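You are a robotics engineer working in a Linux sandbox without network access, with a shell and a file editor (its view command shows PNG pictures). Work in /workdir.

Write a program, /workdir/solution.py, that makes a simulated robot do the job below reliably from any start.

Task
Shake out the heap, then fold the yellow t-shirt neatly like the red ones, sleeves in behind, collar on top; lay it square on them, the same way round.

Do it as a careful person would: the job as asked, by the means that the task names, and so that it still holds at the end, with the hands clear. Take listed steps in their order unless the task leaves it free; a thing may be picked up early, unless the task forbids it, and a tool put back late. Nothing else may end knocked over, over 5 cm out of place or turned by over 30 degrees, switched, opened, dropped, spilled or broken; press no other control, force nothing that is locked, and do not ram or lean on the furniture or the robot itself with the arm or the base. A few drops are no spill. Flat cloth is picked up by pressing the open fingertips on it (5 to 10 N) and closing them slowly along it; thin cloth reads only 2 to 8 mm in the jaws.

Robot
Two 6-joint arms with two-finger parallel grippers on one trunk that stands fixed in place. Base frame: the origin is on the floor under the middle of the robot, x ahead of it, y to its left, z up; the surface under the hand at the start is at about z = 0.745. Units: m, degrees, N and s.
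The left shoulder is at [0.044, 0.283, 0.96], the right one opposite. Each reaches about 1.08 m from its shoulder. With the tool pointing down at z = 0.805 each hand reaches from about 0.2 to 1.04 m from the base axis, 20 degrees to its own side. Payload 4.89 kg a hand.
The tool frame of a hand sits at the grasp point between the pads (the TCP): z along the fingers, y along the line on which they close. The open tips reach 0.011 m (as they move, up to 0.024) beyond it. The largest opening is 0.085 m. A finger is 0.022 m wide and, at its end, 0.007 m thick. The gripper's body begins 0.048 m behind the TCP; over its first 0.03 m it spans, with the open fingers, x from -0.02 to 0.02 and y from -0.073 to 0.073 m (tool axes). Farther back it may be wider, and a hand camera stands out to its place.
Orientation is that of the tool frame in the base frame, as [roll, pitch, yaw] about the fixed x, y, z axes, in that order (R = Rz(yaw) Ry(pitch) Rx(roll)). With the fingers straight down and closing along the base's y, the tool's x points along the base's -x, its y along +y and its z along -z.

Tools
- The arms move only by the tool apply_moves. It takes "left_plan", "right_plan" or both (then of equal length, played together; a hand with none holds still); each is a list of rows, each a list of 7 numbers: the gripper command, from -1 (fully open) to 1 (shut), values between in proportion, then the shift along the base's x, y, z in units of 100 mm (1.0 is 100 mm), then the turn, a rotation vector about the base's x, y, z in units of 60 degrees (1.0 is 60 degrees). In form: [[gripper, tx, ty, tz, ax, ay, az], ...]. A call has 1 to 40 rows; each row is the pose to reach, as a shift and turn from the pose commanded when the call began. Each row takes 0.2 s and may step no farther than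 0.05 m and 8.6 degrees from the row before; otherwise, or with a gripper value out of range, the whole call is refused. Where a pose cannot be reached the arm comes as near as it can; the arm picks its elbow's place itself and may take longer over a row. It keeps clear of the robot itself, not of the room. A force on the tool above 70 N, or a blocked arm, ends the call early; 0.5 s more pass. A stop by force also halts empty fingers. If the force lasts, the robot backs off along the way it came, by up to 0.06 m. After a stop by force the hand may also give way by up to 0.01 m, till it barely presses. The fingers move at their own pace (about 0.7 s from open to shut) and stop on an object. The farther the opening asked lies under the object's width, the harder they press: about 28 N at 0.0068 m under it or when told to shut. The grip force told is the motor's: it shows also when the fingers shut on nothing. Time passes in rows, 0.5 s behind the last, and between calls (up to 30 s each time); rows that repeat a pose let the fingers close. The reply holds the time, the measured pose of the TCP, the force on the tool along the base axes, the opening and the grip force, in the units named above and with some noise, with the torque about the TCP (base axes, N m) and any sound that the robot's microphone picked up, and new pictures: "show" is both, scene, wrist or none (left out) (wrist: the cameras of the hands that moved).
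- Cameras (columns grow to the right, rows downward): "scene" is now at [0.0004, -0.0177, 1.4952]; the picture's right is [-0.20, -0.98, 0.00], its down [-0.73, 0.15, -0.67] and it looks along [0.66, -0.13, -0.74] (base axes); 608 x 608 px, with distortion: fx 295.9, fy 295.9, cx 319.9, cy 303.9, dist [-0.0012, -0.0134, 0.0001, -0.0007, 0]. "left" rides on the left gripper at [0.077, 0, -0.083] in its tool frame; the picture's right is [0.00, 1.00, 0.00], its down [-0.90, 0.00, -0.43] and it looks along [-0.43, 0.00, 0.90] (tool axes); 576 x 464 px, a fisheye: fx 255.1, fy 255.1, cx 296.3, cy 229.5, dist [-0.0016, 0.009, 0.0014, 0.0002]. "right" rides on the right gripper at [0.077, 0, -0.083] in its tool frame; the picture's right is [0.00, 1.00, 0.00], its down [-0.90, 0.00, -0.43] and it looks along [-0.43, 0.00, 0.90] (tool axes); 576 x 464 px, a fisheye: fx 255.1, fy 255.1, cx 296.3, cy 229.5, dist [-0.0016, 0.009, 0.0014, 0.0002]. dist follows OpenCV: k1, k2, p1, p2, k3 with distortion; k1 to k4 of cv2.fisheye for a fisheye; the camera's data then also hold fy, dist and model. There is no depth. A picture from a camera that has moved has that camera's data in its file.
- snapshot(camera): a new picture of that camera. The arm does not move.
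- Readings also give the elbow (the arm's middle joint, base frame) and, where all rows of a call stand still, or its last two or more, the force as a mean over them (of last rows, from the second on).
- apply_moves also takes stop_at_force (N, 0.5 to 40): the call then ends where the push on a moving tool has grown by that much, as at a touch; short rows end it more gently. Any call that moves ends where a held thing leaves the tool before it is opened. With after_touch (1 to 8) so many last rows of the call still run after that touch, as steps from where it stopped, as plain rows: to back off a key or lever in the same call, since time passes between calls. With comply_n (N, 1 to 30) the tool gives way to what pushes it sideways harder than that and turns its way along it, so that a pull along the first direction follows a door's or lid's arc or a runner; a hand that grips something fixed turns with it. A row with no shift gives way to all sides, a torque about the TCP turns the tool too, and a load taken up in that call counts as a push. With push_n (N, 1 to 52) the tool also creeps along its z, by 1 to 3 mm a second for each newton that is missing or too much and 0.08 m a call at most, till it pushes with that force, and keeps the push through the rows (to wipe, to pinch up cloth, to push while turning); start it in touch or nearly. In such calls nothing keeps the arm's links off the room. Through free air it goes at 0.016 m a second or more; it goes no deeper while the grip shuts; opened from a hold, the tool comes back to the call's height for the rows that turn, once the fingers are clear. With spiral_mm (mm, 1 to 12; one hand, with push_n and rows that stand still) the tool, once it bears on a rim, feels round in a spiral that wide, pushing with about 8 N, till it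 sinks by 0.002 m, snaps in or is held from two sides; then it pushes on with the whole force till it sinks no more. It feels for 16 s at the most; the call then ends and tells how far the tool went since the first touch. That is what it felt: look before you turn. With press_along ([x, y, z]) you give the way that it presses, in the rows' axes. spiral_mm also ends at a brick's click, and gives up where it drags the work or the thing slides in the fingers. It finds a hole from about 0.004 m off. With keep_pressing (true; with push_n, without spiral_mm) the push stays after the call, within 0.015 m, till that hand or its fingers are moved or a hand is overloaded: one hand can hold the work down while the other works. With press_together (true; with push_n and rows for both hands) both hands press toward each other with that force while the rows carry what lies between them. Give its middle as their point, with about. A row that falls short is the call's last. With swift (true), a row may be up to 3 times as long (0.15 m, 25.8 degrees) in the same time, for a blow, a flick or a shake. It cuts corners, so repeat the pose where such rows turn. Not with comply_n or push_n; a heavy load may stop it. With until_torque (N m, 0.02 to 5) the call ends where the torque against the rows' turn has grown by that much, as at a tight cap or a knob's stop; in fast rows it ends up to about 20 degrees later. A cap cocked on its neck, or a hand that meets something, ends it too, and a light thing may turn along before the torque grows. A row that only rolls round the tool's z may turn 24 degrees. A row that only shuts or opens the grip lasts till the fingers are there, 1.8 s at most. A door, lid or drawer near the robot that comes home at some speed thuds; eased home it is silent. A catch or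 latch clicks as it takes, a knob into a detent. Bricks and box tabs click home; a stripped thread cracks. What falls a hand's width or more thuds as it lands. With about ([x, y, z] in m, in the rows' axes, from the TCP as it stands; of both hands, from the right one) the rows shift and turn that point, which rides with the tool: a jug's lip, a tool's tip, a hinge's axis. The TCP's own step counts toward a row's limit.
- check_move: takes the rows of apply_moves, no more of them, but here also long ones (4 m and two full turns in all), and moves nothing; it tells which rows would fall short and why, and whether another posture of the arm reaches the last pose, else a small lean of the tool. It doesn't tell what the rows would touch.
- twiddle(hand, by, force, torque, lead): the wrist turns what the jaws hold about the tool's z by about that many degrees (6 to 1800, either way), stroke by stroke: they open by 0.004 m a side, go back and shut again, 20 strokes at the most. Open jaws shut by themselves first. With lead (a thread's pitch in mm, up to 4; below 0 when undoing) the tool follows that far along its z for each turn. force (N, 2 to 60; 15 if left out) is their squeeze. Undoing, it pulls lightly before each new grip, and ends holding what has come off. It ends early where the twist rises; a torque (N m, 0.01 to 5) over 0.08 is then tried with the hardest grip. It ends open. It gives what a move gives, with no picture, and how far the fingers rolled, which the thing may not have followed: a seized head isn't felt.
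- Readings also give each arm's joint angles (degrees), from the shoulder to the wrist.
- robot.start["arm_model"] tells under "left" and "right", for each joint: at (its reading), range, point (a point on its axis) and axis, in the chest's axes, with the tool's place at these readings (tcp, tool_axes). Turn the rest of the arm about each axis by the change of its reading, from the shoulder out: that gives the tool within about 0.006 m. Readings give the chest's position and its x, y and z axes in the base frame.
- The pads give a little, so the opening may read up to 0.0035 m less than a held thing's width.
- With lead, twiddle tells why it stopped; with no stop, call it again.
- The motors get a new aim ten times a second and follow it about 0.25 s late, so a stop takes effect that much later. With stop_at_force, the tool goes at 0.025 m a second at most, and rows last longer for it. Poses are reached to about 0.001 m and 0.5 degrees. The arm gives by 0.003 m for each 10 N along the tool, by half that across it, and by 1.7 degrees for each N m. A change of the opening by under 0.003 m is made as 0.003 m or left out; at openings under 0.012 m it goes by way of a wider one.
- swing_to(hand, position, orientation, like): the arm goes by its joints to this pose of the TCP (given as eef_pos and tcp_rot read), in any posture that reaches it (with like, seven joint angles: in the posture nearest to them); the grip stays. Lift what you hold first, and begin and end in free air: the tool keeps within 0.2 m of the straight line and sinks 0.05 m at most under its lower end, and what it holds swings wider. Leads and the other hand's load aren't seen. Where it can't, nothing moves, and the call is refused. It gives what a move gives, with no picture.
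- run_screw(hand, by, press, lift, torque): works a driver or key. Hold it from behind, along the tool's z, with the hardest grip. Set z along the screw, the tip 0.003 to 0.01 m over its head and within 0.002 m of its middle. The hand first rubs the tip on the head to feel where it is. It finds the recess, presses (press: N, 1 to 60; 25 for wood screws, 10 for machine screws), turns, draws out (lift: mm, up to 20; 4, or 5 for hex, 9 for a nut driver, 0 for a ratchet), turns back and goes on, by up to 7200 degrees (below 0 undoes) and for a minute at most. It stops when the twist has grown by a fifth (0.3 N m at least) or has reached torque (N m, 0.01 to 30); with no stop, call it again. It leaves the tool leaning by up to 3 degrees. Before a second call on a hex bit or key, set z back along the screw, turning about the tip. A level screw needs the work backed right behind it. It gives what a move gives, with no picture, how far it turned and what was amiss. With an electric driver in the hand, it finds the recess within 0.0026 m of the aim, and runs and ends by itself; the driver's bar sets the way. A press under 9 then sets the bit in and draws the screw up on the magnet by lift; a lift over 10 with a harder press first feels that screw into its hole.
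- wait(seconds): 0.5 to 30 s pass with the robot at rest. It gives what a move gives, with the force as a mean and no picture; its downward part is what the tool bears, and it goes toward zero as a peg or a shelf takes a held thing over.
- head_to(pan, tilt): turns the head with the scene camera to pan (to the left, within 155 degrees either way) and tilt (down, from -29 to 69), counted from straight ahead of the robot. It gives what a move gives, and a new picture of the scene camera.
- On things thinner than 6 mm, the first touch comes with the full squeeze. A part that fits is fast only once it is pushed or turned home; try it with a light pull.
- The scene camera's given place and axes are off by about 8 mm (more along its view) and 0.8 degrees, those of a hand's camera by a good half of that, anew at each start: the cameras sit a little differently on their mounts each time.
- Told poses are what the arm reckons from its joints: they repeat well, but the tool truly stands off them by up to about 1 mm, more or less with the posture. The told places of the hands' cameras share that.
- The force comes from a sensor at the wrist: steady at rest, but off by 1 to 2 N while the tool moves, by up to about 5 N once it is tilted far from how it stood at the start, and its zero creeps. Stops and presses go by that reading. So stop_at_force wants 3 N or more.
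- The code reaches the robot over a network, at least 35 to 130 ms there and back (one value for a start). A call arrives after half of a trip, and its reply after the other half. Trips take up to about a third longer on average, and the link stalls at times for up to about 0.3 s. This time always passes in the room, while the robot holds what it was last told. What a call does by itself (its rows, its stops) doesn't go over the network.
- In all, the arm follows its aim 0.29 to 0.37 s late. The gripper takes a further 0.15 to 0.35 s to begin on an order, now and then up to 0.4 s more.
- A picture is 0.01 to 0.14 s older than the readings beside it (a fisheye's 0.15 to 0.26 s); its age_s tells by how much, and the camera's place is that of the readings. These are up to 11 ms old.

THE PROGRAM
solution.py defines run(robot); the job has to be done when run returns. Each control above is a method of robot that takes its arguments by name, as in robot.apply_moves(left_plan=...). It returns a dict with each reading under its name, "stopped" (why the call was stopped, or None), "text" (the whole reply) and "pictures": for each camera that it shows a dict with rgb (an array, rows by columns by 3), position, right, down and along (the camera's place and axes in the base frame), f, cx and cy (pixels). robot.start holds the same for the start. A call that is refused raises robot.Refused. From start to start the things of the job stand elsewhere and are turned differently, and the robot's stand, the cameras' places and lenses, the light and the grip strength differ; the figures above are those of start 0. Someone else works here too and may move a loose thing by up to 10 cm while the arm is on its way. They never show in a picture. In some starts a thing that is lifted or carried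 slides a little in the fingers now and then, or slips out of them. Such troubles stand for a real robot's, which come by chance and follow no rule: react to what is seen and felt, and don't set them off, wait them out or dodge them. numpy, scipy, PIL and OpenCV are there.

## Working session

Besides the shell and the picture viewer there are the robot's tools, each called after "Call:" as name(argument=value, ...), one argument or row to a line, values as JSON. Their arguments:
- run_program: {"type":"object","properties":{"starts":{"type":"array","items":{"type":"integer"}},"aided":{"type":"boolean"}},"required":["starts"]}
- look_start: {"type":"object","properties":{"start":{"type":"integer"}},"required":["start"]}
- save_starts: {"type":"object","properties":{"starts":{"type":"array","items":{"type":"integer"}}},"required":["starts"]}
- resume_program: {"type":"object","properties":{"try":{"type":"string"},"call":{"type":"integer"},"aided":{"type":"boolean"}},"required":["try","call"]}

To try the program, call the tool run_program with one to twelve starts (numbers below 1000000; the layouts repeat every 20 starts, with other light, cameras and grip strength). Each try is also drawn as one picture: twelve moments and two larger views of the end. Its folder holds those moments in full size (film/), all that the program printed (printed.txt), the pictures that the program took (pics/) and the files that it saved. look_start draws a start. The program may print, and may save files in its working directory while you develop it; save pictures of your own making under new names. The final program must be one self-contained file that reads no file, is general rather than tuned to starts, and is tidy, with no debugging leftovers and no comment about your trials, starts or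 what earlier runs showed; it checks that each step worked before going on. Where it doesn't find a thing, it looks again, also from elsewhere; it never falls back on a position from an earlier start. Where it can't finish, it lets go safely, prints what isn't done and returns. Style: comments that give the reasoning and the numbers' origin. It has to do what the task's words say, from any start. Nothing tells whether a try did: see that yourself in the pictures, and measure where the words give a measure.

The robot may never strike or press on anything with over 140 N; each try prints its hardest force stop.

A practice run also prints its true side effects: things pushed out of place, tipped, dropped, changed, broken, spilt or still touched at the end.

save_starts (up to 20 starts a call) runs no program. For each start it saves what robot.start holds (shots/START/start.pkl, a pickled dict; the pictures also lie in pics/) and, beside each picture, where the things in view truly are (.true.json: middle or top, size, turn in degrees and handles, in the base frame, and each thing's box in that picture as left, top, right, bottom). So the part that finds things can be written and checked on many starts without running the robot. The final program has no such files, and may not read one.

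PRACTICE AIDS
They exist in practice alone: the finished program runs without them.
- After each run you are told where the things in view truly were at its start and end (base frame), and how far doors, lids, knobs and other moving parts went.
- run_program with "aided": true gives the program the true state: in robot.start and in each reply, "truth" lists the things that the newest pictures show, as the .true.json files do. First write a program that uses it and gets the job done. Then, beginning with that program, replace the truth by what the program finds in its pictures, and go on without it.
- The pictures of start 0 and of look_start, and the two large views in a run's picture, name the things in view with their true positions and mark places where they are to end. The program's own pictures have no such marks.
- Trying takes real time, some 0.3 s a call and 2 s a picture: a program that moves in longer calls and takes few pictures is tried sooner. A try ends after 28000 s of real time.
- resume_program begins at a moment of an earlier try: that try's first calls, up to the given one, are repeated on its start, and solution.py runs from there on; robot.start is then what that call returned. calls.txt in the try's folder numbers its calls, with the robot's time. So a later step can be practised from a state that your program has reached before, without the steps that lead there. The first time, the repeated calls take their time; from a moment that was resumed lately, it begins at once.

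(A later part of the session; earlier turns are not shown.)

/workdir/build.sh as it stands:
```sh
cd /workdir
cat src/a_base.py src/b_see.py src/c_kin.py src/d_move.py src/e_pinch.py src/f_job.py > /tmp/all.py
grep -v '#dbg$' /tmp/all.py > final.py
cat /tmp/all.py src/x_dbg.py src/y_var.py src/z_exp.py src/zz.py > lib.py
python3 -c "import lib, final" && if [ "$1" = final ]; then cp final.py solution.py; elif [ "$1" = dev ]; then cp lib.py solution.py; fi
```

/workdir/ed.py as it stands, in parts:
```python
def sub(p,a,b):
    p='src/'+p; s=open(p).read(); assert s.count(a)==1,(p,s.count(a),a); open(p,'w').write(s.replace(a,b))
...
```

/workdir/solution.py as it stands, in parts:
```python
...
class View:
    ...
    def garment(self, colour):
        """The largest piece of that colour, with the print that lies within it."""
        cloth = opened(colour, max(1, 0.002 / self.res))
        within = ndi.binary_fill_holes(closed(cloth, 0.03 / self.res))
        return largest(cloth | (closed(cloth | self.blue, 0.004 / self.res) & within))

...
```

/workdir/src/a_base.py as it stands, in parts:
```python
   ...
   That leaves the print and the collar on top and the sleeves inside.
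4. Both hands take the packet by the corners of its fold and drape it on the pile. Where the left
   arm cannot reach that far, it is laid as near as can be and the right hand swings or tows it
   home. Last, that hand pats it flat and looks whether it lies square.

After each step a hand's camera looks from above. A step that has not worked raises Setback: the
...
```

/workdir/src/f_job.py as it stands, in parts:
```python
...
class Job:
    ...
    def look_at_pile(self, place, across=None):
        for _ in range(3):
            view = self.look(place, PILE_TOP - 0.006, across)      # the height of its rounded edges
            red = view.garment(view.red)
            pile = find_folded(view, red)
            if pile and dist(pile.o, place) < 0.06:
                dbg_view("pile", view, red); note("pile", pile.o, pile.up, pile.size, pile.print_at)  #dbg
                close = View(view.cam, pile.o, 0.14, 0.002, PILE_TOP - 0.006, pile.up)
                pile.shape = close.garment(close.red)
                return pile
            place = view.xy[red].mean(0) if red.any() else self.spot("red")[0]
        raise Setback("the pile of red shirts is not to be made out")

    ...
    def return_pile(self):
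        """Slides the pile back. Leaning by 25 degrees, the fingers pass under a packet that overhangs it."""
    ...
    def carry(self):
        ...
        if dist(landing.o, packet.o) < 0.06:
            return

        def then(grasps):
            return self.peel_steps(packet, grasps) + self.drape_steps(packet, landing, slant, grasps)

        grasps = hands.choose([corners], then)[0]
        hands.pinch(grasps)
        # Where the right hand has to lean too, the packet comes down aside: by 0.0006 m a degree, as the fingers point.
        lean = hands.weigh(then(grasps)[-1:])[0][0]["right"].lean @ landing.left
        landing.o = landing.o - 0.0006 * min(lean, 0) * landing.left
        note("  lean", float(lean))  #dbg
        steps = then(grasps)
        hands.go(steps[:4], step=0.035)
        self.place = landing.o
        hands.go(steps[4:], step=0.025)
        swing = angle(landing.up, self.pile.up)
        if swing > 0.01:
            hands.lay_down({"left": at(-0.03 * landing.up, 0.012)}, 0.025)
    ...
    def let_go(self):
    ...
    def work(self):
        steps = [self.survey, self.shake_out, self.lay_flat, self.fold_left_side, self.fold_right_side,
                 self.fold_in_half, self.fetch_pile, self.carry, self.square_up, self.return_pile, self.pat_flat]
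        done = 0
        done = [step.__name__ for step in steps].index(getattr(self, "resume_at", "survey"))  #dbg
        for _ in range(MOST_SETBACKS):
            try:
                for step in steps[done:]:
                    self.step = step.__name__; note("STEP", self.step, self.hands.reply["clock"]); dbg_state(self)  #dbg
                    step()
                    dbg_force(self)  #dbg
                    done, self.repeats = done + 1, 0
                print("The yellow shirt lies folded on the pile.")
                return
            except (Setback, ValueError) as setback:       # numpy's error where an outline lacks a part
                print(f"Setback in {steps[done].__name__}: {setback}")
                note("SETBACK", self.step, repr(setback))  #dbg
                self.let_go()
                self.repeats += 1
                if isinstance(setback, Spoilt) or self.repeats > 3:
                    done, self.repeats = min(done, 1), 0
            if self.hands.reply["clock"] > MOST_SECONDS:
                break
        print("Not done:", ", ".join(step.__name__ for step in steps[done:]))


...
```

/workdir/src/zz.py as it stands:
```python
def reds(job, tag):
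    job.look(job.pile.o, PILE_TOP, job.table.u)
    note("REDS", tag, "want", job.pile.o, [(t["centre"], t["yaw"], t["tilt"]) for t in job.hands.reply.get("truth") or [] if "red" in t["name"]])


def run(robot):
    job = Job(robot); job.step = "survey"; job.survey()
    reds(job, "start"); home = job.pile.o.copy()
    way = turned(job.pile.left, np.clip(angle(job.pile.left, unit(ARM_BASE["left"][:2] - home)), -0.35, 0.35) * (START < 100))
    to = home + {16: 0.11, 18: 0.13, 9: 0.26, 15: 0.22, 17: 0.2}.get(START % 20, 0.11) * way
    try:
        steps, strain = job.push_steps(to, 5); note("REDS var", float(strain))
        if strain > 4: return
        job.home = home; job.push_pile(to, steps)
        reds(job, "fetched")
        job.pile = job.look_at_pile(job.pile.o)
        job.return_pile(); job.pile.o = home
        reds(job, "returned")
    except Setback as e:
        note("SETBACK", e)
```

```bash
cd /workdir && cat src/b_see.py
```

```text
# ---------------------------------------------------------------------------------------- seeing

WOOD = np.array([0.16, -0.36])     # the table's tints, as most cameras show them


def project(cam, points):
    """Column and row of points in a picture, and whether the lens shows them."""
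    d = np.asarray(points, float) - cam["position"]
    x, y, z = d @ cam["right"], d @ cam["down"], d @ cam["along"]
    k = cam["dist"]
    if cam["model"] == "fisheye":
        r = np.hypot(x, y) + 1e-12
        t = np.arctan2(r, z)
        gain = t * (1 + k[0] * t**2 + k[1] * t**4 + k[2] * t**6 + k[3] * t**8) / r
        u, v, ok = x * gain, y * gain, t < 1.08    # the round picture ends 62 degrees off the axis
    else:
        a, b = x / np.maximum(z, 1e-3), y / np.maximum(z, 1e-3)
        r2 = a * a + b * b
        gain = 1 + k[0] * r2 + k[1] * r2**2 + k[4] * r2**3
        u = a * gain + 2 * k[2] * a * b + k[3] * (r2 + 2 * a * a)
        v = b * gain + k[2] * (r2 + 2 * b * b) + 2 * k[3] * a * b
        ok = (z > 0.02) & (r2 < 2.8)               # beyond the corners the polynomial folds back
    u, v = cam["f"] * u + cam["cx"], cam["fy"] * v + cam["cy"]
    rows, columns = cam["rgb"].shape[:2]
    return u, v, ok & (u > 1) & (u < columns - 2) & (v > 1) & (v < rows - 2)


def disc(r):
    return cv2.getStructuringElement(cv2.MORPH_ELLIPSE, (2 * int(r) + 1,) * 2)


def opened(mask, r):
    return cv2.morphologyEx(mask.astype(np.uint8), cv2.MORPH_OPEN, disc(r)) > 0


def closed(mask, r):
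    return cv2.morphologyEx(mask.astype(np.uint8), cv2.MORPH_CLOSE, disc(r)) > 0


def grown(mask, r):
    return cv2.dilate(mask.astype(np.uint8), disc(r)) > 0


def largest(mask):
    n, labels, stats, _ = cv2.connectedComponentsWithStats(mask.astype(np.uint8))
    if n < 2:
        return np.zeros(mask.shape, bool)
    return ndi.binary_fill_holes(labels == 1 + np.argmax(stats[1:, cv2.CC_STAT_AREA]))


def tints(rgb):
    """The logarithms of red/green and blue/green, which brightness and shade leave alone, and of green."""
    log = np.log(cv2.GaussianBlur(rgb.astype(np.float32), (0, 0), 0.8) + 4)
    return log[..., 0] - log[..., 1], log[..., 2] - log[..., 1], log[..., 1]


def colour_cast(cam):
    """How far a camera's colours are off, by the bright wood that fills much of its first picture."""
    r, b, light = tints(cam["rgb"])
    wood = (abs(r - WOOD[0]) < 0.3) & (abs(b - WOOD[1] + 0.06) < 0.21) & (light > np.log(60))
    if wood.sum() < 2000:
        return np.zeros(2)
    wood &= light > np.median(light[wood])
    return np.array([np.median(r[wood]), np.median(b[wood])]) - WOOD


class View:
    """A picture redrawn on a level plane, true to scale, and sorted by colour."""

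    def __init__(self, cam, centre, half, res=0.002, z=TOP, up=(1.0, 0.0)):
        self.cam, self.res, self.n = cam, res, int(round(half / res))
        self.frame = Frame(np.asarray(centre)[:2], up)
        self.xy = self.world(np.dstack(np.meshgrid(*[np.arange(2 * self.n + 1)] * 2)))
        u, v, self.seen = project(cam, np.dstack([self.xy, np.full(self.xy.shape[:2], z)]))
        self.rgb = cv2.remap(cam["rgb"], np.where(self.seen, u, -9).astype(np.float32),
                             v.astype(np.float32), cv2.INTER_LINEAR)
        r, b, self.light = tints(self.rgb)
        lit = self.seen & (self.light + np.maximum(0, np.maximum(r, b)) > np.log(30))
        r, b = r - cam["cast"][0], b - cam["cast"][1]
        self.blueness = b
        # The bounds lie halfway between the tints of the cloths and that of the wood.
        self.yellow = lit & ((b < -0.68) | (-b - 1.8 * r > 0.27) & (b < -0.42)) & (r > -0.12) & (r < 0.45)
        self.red = lit & (r + 0.5 * b > 0.2) & (r > 0.3)
        self.green = lit & (r < -0.15) & (b < -0.1)
        self.blue = lit & (b - r > 0.25) & (b > 0.08)      # the print on the shirts' chests
        self.wood = lit & (b < -0.19) & (r > 0) & ~self.yellow & ~self.red
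        self.shirt = self.garment(self.yellow)

    def garment(self, colour):
        """The largest piece of that colour, with the print that lies within it."""
        cloth = opened(colour, max(1, 0.002 / self.res))
        within = ndi.binary_fill_holes(closed(cloth, 0.03 / self.res))
        return largest(cloth | (closed(cloth | self.blue, 0.004 / self.res) & within))

    def world(self, pixels):
        offset = self.res * (self.n - np.asarray(pixels, float))
        return self.frame.at(offset[..., :1], offset[..., 1:])

    def pixel(self, points):
        return self.n - self.frame.xy(np.asarray(points, float)[..., :2]) / self.res

    def value(self, image, points):
        px = self.pixel(points)
        return ndi.map_coordinates(image.astype(np.float32), [px[..., 1], px[..., 0]], order=1)

    def outline(self, mask):
        found = cv2.findContours(mask.astype(np.uint8), cv2.RETR_EXTERNAL, cv2.CHAIN_APPROX_NONE)[0]
        if not found:
            raise Setback("the shirt is not in view")
        return self.world(max(found, key=cv2.contourArea)[:, 0])

    def area(self, mask):
        return mask.sum() * self.res**2


def find_table(cams, heap):
    """The square corner, in front and to the left of the heap, where the bright wood begins."""
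    maps = []
    for cam in cams:
        view = View(cam, heap + [0, -0.15], 0.85, 0.004)
        near = view.wood & (np.linalg.norm(view.xy - heap, axis=-1) < 0.3)
        if near.sum() > 500:
            # The floor is wood too, but darker and greyer than the top round the heap.
            bright = np.clip(1 + (view.light - np.percentile(view.light[near], 70)) / 0.9, 0, 1.2)
            top = bright * np.clip(view.blueness / np.median(view.blueness[near]), 0, 1) * view.wood
            maps.append((view, top, view.seen & ~grown(view.yellow | view.green | view.red, 3)))
    if not maps:
        return None
    us, vs = np.arange(-0.72, 0.72, 0.004), np.arange(-0.44, 0.72, 0.004)
    n = 170                                       # each edge is followed for 0.68 m

    def best_corner(yaw):
        axes = Table(heap, yaw)
        grid = axes.at(us[:, None, None], vs[None, :, None])
        front = left = 0
        for view, top, bare in maps:
            g, ok = view.value(top, grid), view.value(bare, grid) > 0.5
            front += np.clip(np.roll(g, -2, 0) - np.roll(g, 2, 0), 0, 0.4) * ok * (np.roll(g, -8, 0) > 0.45)
            left += np.clip(np.roll(g, -2, 1) - np.roll(g, 2, 1), 0, 0.4) * ok * (np.roll(g, -4, 1) > 0.45)
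        front = np.cumsum(ndi.gaussian_filter1d(front, 1, axis=0), 1)
        left = np.cumsum(ndi.gaussian_filter1d(left, 1, axis=1), 0)
        score = (front[:-n, n:] - front[:-n, :-n]) + (left[n:, :-n] - left[:-n, :-n])
        score *= (us[:-n, None] <= -0.1) & (vs[None, :-n] <= 0)
        i, j = np.unravel_index(np.argmax(score), score.shape)
        return score[i, j], Table(axes.at(us[i], vs[j]), yaw)

    def best_of(degrees):
        return max(map(best_corner, np.radians(degrees)), key=lambda found: found[0])[1]

    coarse = best_of(np.arange(-60, 61, 3.0))
    return best_of(np.degrees(coarse.yaw) + np.arange(-2, 2.1, 0.5))


def end_of(points, d, depth=0.025):
    """The middle of the last `depth` of the points along d, at their very end."""
    along = points @ d
    return d * along.max() + side(d) * (points[along > along.max() - depth] @ side(d)).mean()


def find_tips(view):
    """The parts that stand out from the shirt's bulk, the boldest first, as (end, way out)."""
    core = opened(view.shirt, 0.62 * ndi.distance_transform_edt(view.shirt).max())
    out, (rows, columns) = ndi.distance_transform_edt(~core, return_indices=True)
    out *= view.shirt
    n, labels = cv2.connectedComponents((out > 0.45 * out.max()).astype(np.uint8))
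    tips = []
    for part in sorted((labels == k for k in range(1, n)), key=lambda part: -(out[part]**2).sum()):
        d = unit((view.xy[part] - view.xy[rows[part], columns[part]]).mean(0))
        tips.append((end_of(view.xy[part], d), d))
    return tips


def fit_line(points):
    """(point, direction) of the line through most of the points."""
    if len(points) < 10:
        raise Setback("an edge of the shirt is missing")
    keep = np.ones(len(points), bool)
    for tolerance in (0.012, 0.006, 0.004):
        centre = points[keep].mean(0)
        d = np.linalg.svd(points[keep] - centre, full_matrices=False)[2][0]
        off = np.abs((points - centre) @ side(d))
        keep = off <= max(tolerance, np.median(off))
    return centre, d


def meet(a, b):
    return a[0] + a[1] * ((b[0] - a[0]) @ side(b[1])) / (a[1] @ side(b[1]))


def find_hem(view):
    """A straight edge as long as the shirt is wide, with square corners: (corner, corner, way in)."""
    outline = view.outline(opened(view.shirt, 0.004 / view.res))
    corners = np.vstack([cv2.approxPolyDP(outline.astype(np.float32), within, True)[:, 0] for within in (0.01, 0.02)])
    best, hem = 0.9, None
    for a, b in itertools.permutations(np.unique(corners, axis=0).astype(float), 2):
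        x, y = Frame(a, -side(b - a)).xy(outline).T
        parts = [(x > 0.03) & (x < dist(a, b) - 0.03) & (abs(y) < 0.03)]
        parts += [(abs(x - end) < 0.04) & (y > 0.02) & (y < 0.13) for end in (0, dist(a, b))]
        if abs(dist(a, b) - WIDTH) > 0.08 or min(map(np.sum, parts)) < 40:
            continue
        edge, *sides = (fit_line(outline[part]) for part in parts)
        if max(abs(d @ edge[1]) for _, d in sides) > 0.3:
            continue
        a, b = (meet(edge, line) for line in sides)
        axes, length = Frame(a, -side(b - a)), dist(a, b)

        def cloth(xs, ys):
            return view.value(view.shirt, axes.at(np.array(xs)[:, None, None], np.array(ys)[:, None])).mean()

        across, deep = np.linspace(0.02, length - 0.02, 20), np.linspace(0.02, 0.15, 12)
        fit = min(cloth(across, deep), cloth(across[:2], deep), cloth(across[-2:], deep),
                  cloth([0.022, length - 0.022], [0.022]), 1 - cloth(across, [-0.015, -0.03]),
                  1 - cloth([-0.03], deep), 1 - cloth([length + 0.03], deep))
        if fit > best and WIDTH - 0.06 < length < WIDTH + 0.03:      # rumples only shorten it
            best, hem = fit, (a, b, axes.up)
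    return hem


def find_side(view, axes, k, reach):
    """The line of the shirt's left (1) or right (-1) side, from the hem to `reach`."""
    outline = view.outline(view.shirt)
    x, y = axes.xy(outline).T
    point, d = fit_line(outline[(k * x > 0.05) & (y > 0.04) & (y < reach)])
    return point, d * np.sign(d @ axes.up)


def fit_sheet(view, guess, reach):
    """Axes in the middle of the hem, along the sides' first `reach`; the size is (width, length)."""
    outline = view.outline(view.shirt)
    x, y = guess.xy(outline).T
    (a, along_a), (b, along_b) = (find_side(view, guess, k, reach) for k in (1, -1))
    hem = fit_line(outline[(abs(x) < 0.085) & (y < 0.04)])
    sheet = Frame(meet(((a + b) / 2, along_a + along_b), hem), along_a + along_b)
    sheet.size = np.array([(a - b) @ sheet.left, sheet.xy(outline)[:, 1].max()])
    return sheet


def toward_neck(view, sheet):
    """The same axes, turned to point at the collar's middle if its two tips (0.11 m apart) show."""
    x, y = sheet.xy(view.outline(view.shirt)).T
    tips = [x[part & (y > y[part].max() - 0.004)].mean() for part in (abs(x - 0.055) < 0.04, abs(x + 0.055) < 0.04)]
    neck = np.mean(tips) if abs(tips[0] - tips[1] - 0.11) < 0.025 else 0.0
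    note("  neck", neck, np.array(tips))  #dbg
    return Frame(sheet.o, sheet.at(neck, LENGTH) - sheet.o, sheet.size)


def find_edge(cam, p, out, within, z=TOP):
    """How far beyond p the cloth ends along `out`, by a close view; None if not `within` that of p.

    Also whether the table shows beyond: if it does not, the fingers may hide the true edge.
    """
    view = View(cam, p, within, 0.001, z + 0.004, out)
    band = slice(view.n - 8, view.n + 9)
    covered = closed(opened(view.yellow, 2), 3)[:, band].mean(1) > 0.5
    if not covered.any() or covered[:6].any():
        return None, False
    row = covered.argmax()
    return (view.n - row) * view.res, view.wood[row - 6:row - 2, band].mean() > 0.5


def find_folded(view, mask):
    """Axes in the middle of a folded shirt that lies face up, or None.

    The print lies in the half away from the collar, which tells the way round. `sticks_out` is
    how far any part reaches beyond the four edges.
    """
    picture = view.blue & mask
    if not 0.032 < view.area(mask) < 0.07 or view.area(picture) < 0.001:    # 0.05 and 0.004 m2 nominally
        return None
    outline = view.outline(mask)
    rough = unit(view.xy[mask].mean(0) - view.xy[picture].mean(0))

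    def box(turn):
        axes = Frame([0, 0], turned(rough, turn))
        q = axes.xy(outline)
        low, high = np.percentile(q, [6, 94], axis=0)       # each edge holds a quarter of the outline
        folded = Frame(axes.at(*(low + high) / 2), axes.up, high - low)
        folded.sticks_out = max((low - q.min(0)).max(), (q.max(0) - high).max())
        folded.fill = view.area(mask) / folded.size.prod()
        folded.print_at = folded.xy(view.xy[picture].mean(0))
        return np.minimum(np.minimum(abs(q - low), abs(q - high)).min(1), 0.012).mean(), folded

    return min(map(box, np.radians(np.arange(-35, 35.1, 0.5))), key=lambda fit: fit[0])[1]


def track_pile(cam, z, pile):
    """The middle and the direction of the pile, now that part of it is covered.

    Its shape (a mask in its own axes) is laid where it takes in the most red and the least bare
    table. A small charge on moving keeps it in place while nothing shows that it has moved.
    """
    best = (-np.inf, None, None)
    for turn in np.radians(np.arange(-12, 12.1, 1.5)):
        view = View(cam, pile.o, 0.3, 0.002, z, turned(pile.up, turn))
        weight = view.red.astype(np.float32) - opened(view.wood, 1)
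        gain = cv2.matchTemplate(weight, pile.shape.astype(np.float32), cv2.TM_CCORR) * view.res**2
        n = len(pile.shape) // 2
        places = view.xy[n:-n, n:-n]
        gain -= 0.03 * (np.linalg.norm(places - pile.o, axis=-1) + 0.1 * abs(turn))
        if gain.max() > best[0]:
            best = (gain.max(), places.reshape(-1, 2)[gain.argmax()], view.frame.up)
    return best[1:]
```

```bash
cd /workdir && cat src/d_move.py src/e_pinch.py src/x_dbg.py src/y_var.py src/z_exp.py; cat show.sh ed.py
```

```text
# ---------------------------------------------------------------------------------------- moving

SHUT, OPEN = 0.0, 0.085
EMPTY = 0.001              # jaws that are shut on nothing read under this


class Arms:
    """Moves the fingertips through goals, and watches that they get there and keep the cloth."""

    def __init__(self, robot):
        self.robot, self.reply, self.table = robot, robot.start, None
        self.aim = {h: self.measured(h) for h in HANDS}
        self.width = {h: self.reply[h + "_gripper_width"] for h in HANDS}
        self.holding = set()
        self.cast = {name: colour_cast(cam) for name, cam in self.reply["pictures"].items()}

    def picture(self, name, reply=None):
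        return dict((reply or self.reply)["pictures"][name], cast=self.cast[name])

    def measured(self, hand):
        return np.array(self.reply[hand + "_eef_pos"]), Rot.from_euler("xyz", self.reply[hand + "_tcp_rot"], degrees=True)

    def now(self, hand):
        """The pose last commanded, as a Goal."""
        tcp, turn = self.aim[hand]
        z = turn.apply(Z)
        lean = unit(z[:2]) * np.degrees(np.arccos(np.clip(-z[2], -1, 1)))
        upright = Rot.from_rotvec([-lean[1], lean[0], 0], degrees=True) * turn
        return Goal(tcp + TIP * z, upright.apply([0, 1, 0])[:2], None, lean)

    def moved(self, hand, shift, width=None):
        now = self.now(hand)
        return Goal(now.p + shift, now.across, width, now.lean, give=20)

    def lift_force(self, hand):
        return self.reply[hand + "_wrist_force"][2]

    def has_cloth(self, hand):
        return self.reply[hand + "_gripper_width"] > EMPTY

    def send(self, rows, **options):
        """Plays rows {hand: [(TCP, orientation, opening)]}, at most 40 to a call."""
        for first in range(0, len(next(iter(rows.values()))), 40):
            part = {h: rows[h][first:first + 40] for h in rows}
            plans = {h + "_plan": [[float(np.clip(1 - 2 * width / OPEN, -1, 1)), *((tcp - self.aim[h][0]) * 10).tolist(),
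                                    *((turn * self.aim[h][1].inv()).as_rotvec(degrees=True) / 60).tolist()]
                                   for tcp, turn, width in part[h]] for h in part}
            try:
                self.reply = self.robot.apply_moves(**plans, **options)
            except self.robot.Refused as refusal:
                raise Setback(f"a move was refused: {refusal}")
            stopped, short = self.reply["stopped"], False
            for h in part:
                tcp, turn, self.width[h] = part[h][-1]
                reached = self.measured(h)
                off = dist(tcp, reached[0]) > 0.015 or (reached[1] * turn.inv()).magnitude() > 0.1
                self.aim[h] = reached if stopped or off else (tcp, turn)
                short |= off
            dbg_move(self, part, short)  #dbg
            lost = {h for h in self.holding if not self.has_cloth(h)}
            if lost:
                self.holding -= lost
                raise Setback("the cloth slipped out of the fingers")
            if stopped and "as much as was asked" in stopped:       # the touch that was felt for
                return
            if stopped or short:
                raise Setback(stopped or "an arm fell short of its pose")

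    def run(self, keys, step=0.045, **options):
        """Goes in straight lines through keys [{hand: Goal}], leaning just as they say."""
        hands = list(keys[0])
        rows, width, before = {h: [] for h in hands}, dict(self.width), {h: self.now(h) for h in hands}
        for key in keys:
            yaw = {h: angle(before[h].across, key[h].across) for h in hands}
            # A row may step 0.05 m and 8.6 degrees.
            n = int(np.ceil(max(max(1, dist(key[h].p, before[h].p) / step,
                                    (abs(np.degrees(yaw[h])) + dist(key[h].lean, before[h].lean)) / 8) for h in hands)))
            for h in hands:
                a, b = before[h], key[h]
                width[h] = width[h] if b.width is None else b.width
                for t in np.arange(1, n + 1) / n:
                    turn = tool(turned(a.across, t * yaw[h]), a.lean + t * (b.lean - a.lean))
                    rows[h].append((a.p + t * (b.p - a.p) - TIP * turn.apply(Z), turn, width[h]))
            before = key
        self.send(rows, **options)

    def yaw_between(self, hand, a, b):
        """The turn from goal a to goal b, taken the way round that the last joint's range allows."""
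        rolls = [posture(hand, g.p, tool(g.across, g.lean), self.table)[2][0] for g in (a, b)]
        yaw = angle(a.across, b.across)
        return yaw + 2 * np.pi * np.round((np.radians(rolls[1] - rolls[0]) - yaw) / (2 * np.pi))

    def standing(self, hands):
        return [posture(h, self.now(h).p, self.aim[h][1], self.table)[1] for h in hands]

    def weigh(self, steps):
        """For steps [{hand: Goal}] on their own: the keys, the worst strain and the mean cost."""
        keys, strains, costs = [], [], []
        standing = self.standing(self.holding - set(steps[0]))     # an empty hand can make way
        for goals in steps:
            leans, strain, cost = best_leans(goals, self.table, standing, keys[-1] if keys else {})
            keys.append({h: Goal(g.p, g.across, g.width, leans[h]) for h, g in goals.items()})
            strains.append(strain)
            costs.append(strain + cost)
        return keys, max(strains), np.mean(costs)

    def go(self, steps, **options):
        """Goes through the steps, choosing the leans anew every 0.12 m or 50 degrees on the way."""
        hands = list(steps[0])
        standing = self.standing(set(HANDS) - set(hands))
        keys = [{h: self.now(h) for h in hands}]
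        worst = 0  #dbg
        for goals in steps:
            before = keys[-1]
            yaw = {h: self.yaw_between(h, before[h], goals[h]) for h in hands}
            n = 1 + int(max(max(dist(goals[h].p, before[h].p) / 0.12, abs(yaw[h]) / 0.9) for h in hands))
            last = best_leans(goals, self.table, standing, {})[0] if n > 1 else None
            between = [{h: Goal(a.p + t * (goals[h].p - a.p), turned(a.across, t * yaw[h]), goals[h].width,
                                a.lean + t * (last[h] - a.lean)) for h, a in before.items()} for t in np.arange(1, n) / n]
            for part in between + [goals]:
                leans = best_leans(part, self.table, standing, keys[-1])[0]
                worst = max(worst, dbg_strain(self, part, leans, standing))  #dbg
                keys.append({h: Goal(g.p, g.across, g.width, leans[h]) for h, g in part.items()})
        if worst > 0.6: note("   strain", float(worst), len(keys), dbg_terms(self, keys[1:]))  #dbg
        self.run(keys[1:], **options)

    def shift(self, shifts, width=None, **options):
        self.run([{h: self.moved(h, d, width) for h, d in shifts.items()}], **options)

    def rising(self, hands, z):
        """The step, if one is needed, that takes the hands straight up to z."""
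        lacking = {h: max(0, z - self.now(h).p[2]) for h in hands}
        return [{h: self.moved(h, lacking[h] * Z) for h in hands}] if max(lacking.values()) > 0.02 else []

    def release(self, hands, opening=0.03):
        """Near the table, leaning fingers rise as they open, or the lower one would dig in."""
        self.holding -= set(hands)
        self.shift({h: self.now(h).dip(opening) * (self.now(h).p[2] < PILE_TOP) * Z for h in hands}, opening)

    def shake(self, hands, stroke):
        """Two swift strokes to and fro; each turning pose is repeated so that it isn't cut."""
        self.send({h: [(self.aim[h][0] + k * at(stroke, 0), self.aim[h][1], SHUT) for k in (1, 1, 0, 0, 1, 1, 0, 0, 0)]
                   for h in hands}, swift=True)


# -------------------------------------------------------------------------------------- pinching

HOVER = 0.075              # from this height a hand's camera shows the cloth between the fingers
PRESS = 6.0                # within the 5 to 10 N that the task names for taking up flat cloth


class Grasp:
    """A pinch: the fingertips, `opening` apart along `across`, pressed on a surface at height z.

    The hand's own close view corrects its place, so that the cloth's `edges`, each given as (way
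    out, distance), lie that far from it. A `tip` (way out, distance, depth) is an end of the cloth.
    """

    def __init__(self, p, across, opening, edges=(), tip=None, z=TOP, lean=(0, 0)):
        self.p, self.across, self.opening = np.array(p, float), unit(across), opening
        self.edges, self.tip, self.z, self.lean = edges, tip, z, np.asarray(lean, float)

    def turned(self, a):
        return Grasp(self.p, turned(self.across, a), self.opening, self.edges, self.tip, self.z, self.lean)

    def goal(self, height):
        return Goal(at(self.p, self.z + height), self.across, self.opening, self.lean, level=True, give=35)

    def touching(self, height):
        """The goal at which the lowest corner of the leaning fingers is that high over the surface."""
        return Goal(at(self.p, self.z + self.goal(0).dip(self.opening) + height), self.across, None, self.lean)

    def aim(self, cam):
        was = self.p.copy(); dbg_aim(cam, was, self.z)  #dbg
        if self.tip:
            out, inset, depth = self.tip
            view = View(cam, self.p + inset * out, 0.05, 0.001, self.z + 0.004, out)
            end = view.xy[largest(closed(opened(view.yellow, 2), 3))]
            if not len(end) or view.frame.xy(end)[:, 1].max() > 0.045:
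                raise Setback("the cloth is not where it was")
            self.p = end_of(end, out, depth) - inset * out
        for n, (out, inset) in enumerate(self.edges):
            # Each edge is sought 0.015 m farther off those that are still to be found.
            beyond = find_edge(cam, self.p + inset * out - 0.015 * sum(later for later, _ in self.edges[n + 1:]), out, 0.04, self.z)[0]
            if beyond is None:
                raise Setback("the cloth is not where it was")
            self.p = self.p + beyond * out
        dbg_aim(cam, was, self.z, [self.p], again=True); note("  aim", self.p - was)  #dbg


class Hands(Arms):
    """Takes up cloth with one hand or both."""

    def choose(self, options, then=lambda grasps: [], skews=(0, 45, -45)):
        """Of options [{hand: Grasp}], each either way round, the grasps with which the pinch and
        the steps then(grasps) come easiest, and their worst strain.

        A hand leans only about its closing line. So where the left one is strained, it tries
        closing at 45 degrees to the line wished, which lets it lean, and reach, another way.
        """
        rated = []
        for skew in np.radians(skews):
            for option in options:
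                for turns in itertools.product((0, np.pi), repeat=len(option)):
                    grasps = {h: g.turned(a + skew * (h == "left")) for (h, g), a in zip(option.items(), turns)}
                    keys, strain, cost = self.weigh([{h: g.goal(z) for h, g in grasps.items()} for z in (HOVER, 0)] + then(grasps))
                    turning = sum(abs(self.yaw_between(h, self.now(h), keys[0][h])) for h in grasps)
                    rated.append((strain + cost + 0.03 * turning + abs(skew), grasps, strain))
                    rated[-1][1][next(iter(grasps))].keys = keys, skew  #dbg
            _, grasps, strain = min(rated, key=lambda rating: rating[0])
            if strain < 1 and not skew:
                break
        dbg_choice(self, min(rated, key=lambda rating: rating[0]))  #dbg
        return grasps, strain

    def pinch(self, grasps, press=PRESS, shove=None, least=0.0018):
        """Presses the open fingertips on the cloth, slides them by `shove` if given, and shuts them.

        Jaws that then read under `least` (two layers read 0.002 m) have too little to lift it by.
        """
        (key,), strain, _ = self.weigh([{h: g.goal(0) for h, g in grasps.items()}])
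        if strain > TOO_STRAINED:
            raise Setback("the cloth lies out of reach")
        above = {h: Goal(g.p + HOVER * Z, g.across, g.width, g.lean, give=20) for h, g in key.items()}
        self.go(self.rising(grasps, TOP + HOVER) + [above], show="wrist")
        free = {h: self.lift_force(h) for h in grasps}
        for h, g in grasps.items():
            g.lean = key[h].lean
            g.aim(self.picture(h))
        self.run([{h: g.touching(0.03) for h, g in grasps.items()}])
        self.run([{h: g.touching(z) for h, g in grasps.items()} for z in (0.008, 0)], stop_at_force=press + 2)
        for _ in range(6):
            lacking = {h: press - (self.lift_force(h) - free[h]) for h in grasps}
            if max(map(abs, lacking.values())) < 2.5:
                break
            # The arm gives by 0.003 m for each 10 N, and the cloth a little more.
            self.shift({h: -Z * np.clip(0.0004 * force, -0.005, 0.003) for h, force in lacking.items()})
        if shove is not None:
            self.shift({h: shove for h in grasps}, step=0.008)
        self.shift({h: 0 * Z for h in grasps}, SHUT)
        self.holding |= {h for h in grasps if self.has_cloth(h)}
        if min(self.reply[h + "_gripper_width"] for h in grasps) < least:
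            raise Setback("a pinch caught too little cloth")

    def lay_down(self, sweeps, opening):
        """Lets go, strokes the cloth that the pinches had gathered out flat again, and slopes away,
        since a finger that rose at once could lift the edge with it."""
        with contextlib.suppress(Setback):         # the cloth is down, and the next look judges it
            self.release(sweeps, opening)
            self.go([{h: self.moved(h, sweep + t * (0.025 * unit(sweep) + 0.015 * Z)) for h, sweep in sweeps.items()} for t in (0, 1)])

    def tauten(self, most):
        """Parts the hands till the cloth between them pulls, eases it by 0.014 m, and gives their gap."""
        line = self.now("right").p - self.now("left").p
        out = unit(line) * (most - np.linalg.norm(line)) / 2
        self.shift({"left": -out, "right": out}, stop_at_force=3.5)
        if self.reply["stopped"]:
            self.shift({"left": 0.007 * unit(line), "right": -0.007 * unit(line)})
        return dist(self.now("right").p, self.now("left").p)


def abreast(middle, line, gap, z, across):
    """Goals for both hands, `gap` apart on a line that runs from the left to the right one."""
    return {h: Goal(at(middle + k * line * gap / 2, z), across[h]) for h, k in zip(HANDS, (-1, 1))}


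def either_hand(grasps):
    return [dict(zip(HANDS, grasps)), dict(zip(HANDS, grasps[::-1]))]


def corner_grasps(axes, outline, end, opening, inset, z):
    """Grasps at both corners of the collar end (1) or the other end (-1) of a folded shirt."""
    grasps, out = [], end * axes.up
    for k in (1, -1):
        x, y = (axes.xy(outline) * [k, end]).T
        corner_x = np.median(x[(x > 0.05) & (y > y.max() - 0.09) & (y < y.max() - 0.05)]) - 0.018
        corner_y = y[abs(x - corner_x) < 0.006].max() - inset
        grasps.append(Grasp(axes.at(k * corner_x, end * corner_y), out, opening, [(k * axes.left, 0.018), (out, inset)], z=z))
    return grasps


import os, re, time
T0 = time.time()
START = int(re.findall(r"start(\d+)", os.getcwd())[-1]) if "start" in os.getcwd() else -1
LOG = open("log.txt", "w") if START >= 0 else None
NPIC = [0]
MAX_CLOCK = 1e9
class Enough(Exception): pass
def note(*a):
    print(*[np.round(x, 3).tolist() if isinstance(x, (np.ndarray, float)) else x for x in a], file=LOG, flush=True)
def dbg_move(s, rows, short):
    L = s.reply; s.calls = getattr(s, "calls", 0) + 1
    note("   mv%d t=%.1f r=%.0f" % (s.calls, L["clock"], time.time() - T0), len(next(iter(rows.values()))), *[(h[0], L[h + "_eef_pos"], np.round(s.now(h).lean).astype(int).tolist(), L[h + "_wrist_force"], L[h + "_gripper_width"]) for h in rows], L["stopped"] or "", "SHORT" if short else "", *["RED %s" % t["centre"][:2] for t in L.get("truth") or [] if "red" in t["name"] and t["centre"][2] > 0.77])
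    if short and not L["stopped"]: note(L["text"])
    if L["clock"] > MAX_CLOCK and not s.holding and not getattr(s, "over", 0):
        s.over = 1; raise Enough()
def dbg_terms(s, keys):
    out = {}
    for n, key in enumerate(keys):
        b = {}
        for h, g in key.items():
            b[h] = posture(h, g.p, tool(g.across, g.lean), s.table)[1]
            for k, v in posture.terms.items():
                if v[0] > out.get(h[0] + k, (0.3,))[0]: out[h[0] + k] = (round(float(v[0]), 1), n)
        if len(b) == 2:
            c = crowding(*b.values())[0, 0]
            if c > out.get("crowd", (0.3,))[0]: out["crowd"] = (round(float(c), 1), n)
    return out
def dbg_strain(s, part, leans, standing):
    P = [posture(h, g.p, tool(g.across, leans[h]), s.table) for h, g in part.items()]
    balls = [p[1] for p in P] + list(standing)
    return float(sum(p[0][0] for p in P) + crowding(*balls)[0, 0])
def dbg_choice(s, r):
    note("  choice", float(r[0]), float(r[2]), list(r[1]), dbg_terms(s, next(iter(r[1].values())).keys[0]), "skew %.1f" % next(iter(r[1].values())).keys[1])
def dbg_view(name, w, mask=None, pts=(), lines=()):
    im = w.rgb[..., ::-1].copy()
    if mask is not None: cv2.drawContours(im, cv2.findContours(mask.astype(np.uint8), cv2.RETR_LIST, 1)[0], -1, (255, 0, 255), 1)
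    for p in pts: cv2.circle(im, tuple(w.pixel(p).round().astype(int).tolist()), 3, (0, 0, 255), 1)
    for l in lines: cv2.polylines(im, [w.pixel(np.array(l)).round().astype(np.int32)], True, (255, 0, 0), 1)
    NPIC[0] += 1
    if LOG: cv2.imwrite("d%02d_%s.png" % (NPIC[0], name), im)
def dbg_truth(s, tag):
    for t in s.reply.get("truth") or []:
        if "yellow" in t["name"]: note("TRUTH", tag, "open", t["lies_open"], "top", t["top_z"], t["own_corners"], t["neck"], "box", t["corners"])
def dbg_end(job):
    try:
        P = job.pile; h = job.hands
        h.go([{"right": Goal(at(P.o + 0.0 * job.table.u, 0.99), -job.table.v, OPEN, give=15)}], show="wrist")
        dbg_view("final", View(h.picture("right"), P.o, 0.22, 0.001, PILE_TOP + 0.015, job.table.u)); dbg_truth(h, "final")
    except Exception as e:
        note("dbg_end", e)
def dbg_snap(job, name, camera="scene"):
    NPIC[0] += 1
    cv2.imwrite("d%02d_%s.png" % (NPIC[0], name), job.robot.snapshot(camera=camera)["pictures"][camera]["rgb"][..., ::-1])
def dbg_aim(cam, p, z, pts=(), again=False, name="aim", half=0.11):
    NPIC[0] -= again
    v = View(cam, p, half, 0.001, z + 0.004)
    dbg_view(name, v, closed(opened(v.yellow, 2), 3), [p] + list(pts))
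def dbg_force(job):
    global FORCE
    if job.step == FORCE:
        FORCE = None; raise Spoilt("forced")
MAX_CLOCK = 900
EXPS = {}
import pickle, glob
RUN = int(re.findall(r"runs/(\d+)", os.getcwd())[-1]) if "runs/" in os.getcwd() else -1
def dbg_state(job):
    if LOG:
        pack = lambda o: (type(o).__name__, vars(o)) if isinstance(o, (Frame, Table)) else (None, o)
        pickle.dump(dict(step=job.step, clock=job.hands.reply["clock"], **{k: pack(getattr(job, k)) for k in "table pile home sheet place bias".split()}),
                    open("state_%07.1f_%s.pkl" % (job.hands.reply["clock"], job.step), "wb"))
def run(robot):
    job = Job(robot)
    if robot.start["clock"] > 1:
        d = sorted(glob.glob("/workdir/runs/*_start%d/pics/000_scene.png" % START))[0][:-9]
        job.hands.cast = {n: colour_cast(dict(rgb=cv2.imread(d + n + ".png")[..., ::-1])) for n in ("scene", "left", "right")}
        f = sorted(glob.glob("/workdir/runs/*_start%d/state_%07.1f_*.pkl" % (START, robot.start["clock"])))[0]
        s = pickle.load(open(f, "rb")); job.resume_at = s.pop("step"); s.pop("clock"); note("RESUME", f, EXPS.get(RUN))
        for k, (c, v) in s.items():
            if c: o = object.__new__(globals()[c]); vars(o).update(v); v = o
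            setattr(job, k, v)
        job.hands.table = job.table
    try:
        job.work()
        dbg_end(job)
    except Enough:
        print("cut short")
# usage: show.sh RUN "regex" starts...
r=$1; p=$2; shift; shift
for s in "$@"; do echo "== $s"; grep -E "$p" runs/${r}_start$s/log.txt | cut -c1-${W:-150}; done
def sub(p,a,b):
    p='src/'+p; s=open(p).read(); assert s.count(a)==1,(p,s.count(a),a); open(p,'w').write(s.replace(a,b))
def between(p,a,b,new):
    p='src/'+p; s=open(p).read(); i=s.index(a); j=s.index(b,i); open(p,'w').write(s[:i]+new+s[j:])
```

```bash
cd /workdir && cp old/src10/zz.py src/zz.py && cat src/zz.py && python3 - <<'E'
from ed import *
sub('f_job.py','''                pile.shape = close.garment(close.red)
''','''                pile.shape = close.garment(close.red)
                if self.home is not None:          # sliding shifts its shirts, which widens the outline
                    pile.size, pile.print_at = self.pile.size, self.pile.print_at
''')
sub('f_job.py','''                break
        print("Not done:"''','''                break
        with contextlib.suppress(Setback):
            self.return_pile()
        self.let_go()
        print("Not done:"''')
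sub('f_job.py','by 0.0006 m a degree','by 0.0004 m a degree')
sub('f_job.py','landing.o - 0.0006 * min','landing.o - 0.0004 * min')
sub('a_base.py','''4. Both hands take the packet by the corners of its fold and drape it on the pile. Where the left
   arm cannot reach that far, it is laid as near as can be and the right hand swings or tows it
   home. Last, that hand pats it flat and looks whether it lies square.
''','''4. Both hands take the packet by the corners of its fold and drape it on the pile. A pile that lies
   too far for the left arm is slid nearer for this, and then back to its place. Last, the right
   hand pats the packet flat and looks whether it lies square.
''')
E
sh build.sh dev && ls -la solution.py
```

```text
VARS = {}
globals().update(VARS.get(START, {})); globals().update(EXPS.get(RUN, {}))
-rw-r--r-- 1 agent agent 90387 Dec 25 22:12 solution.py
```

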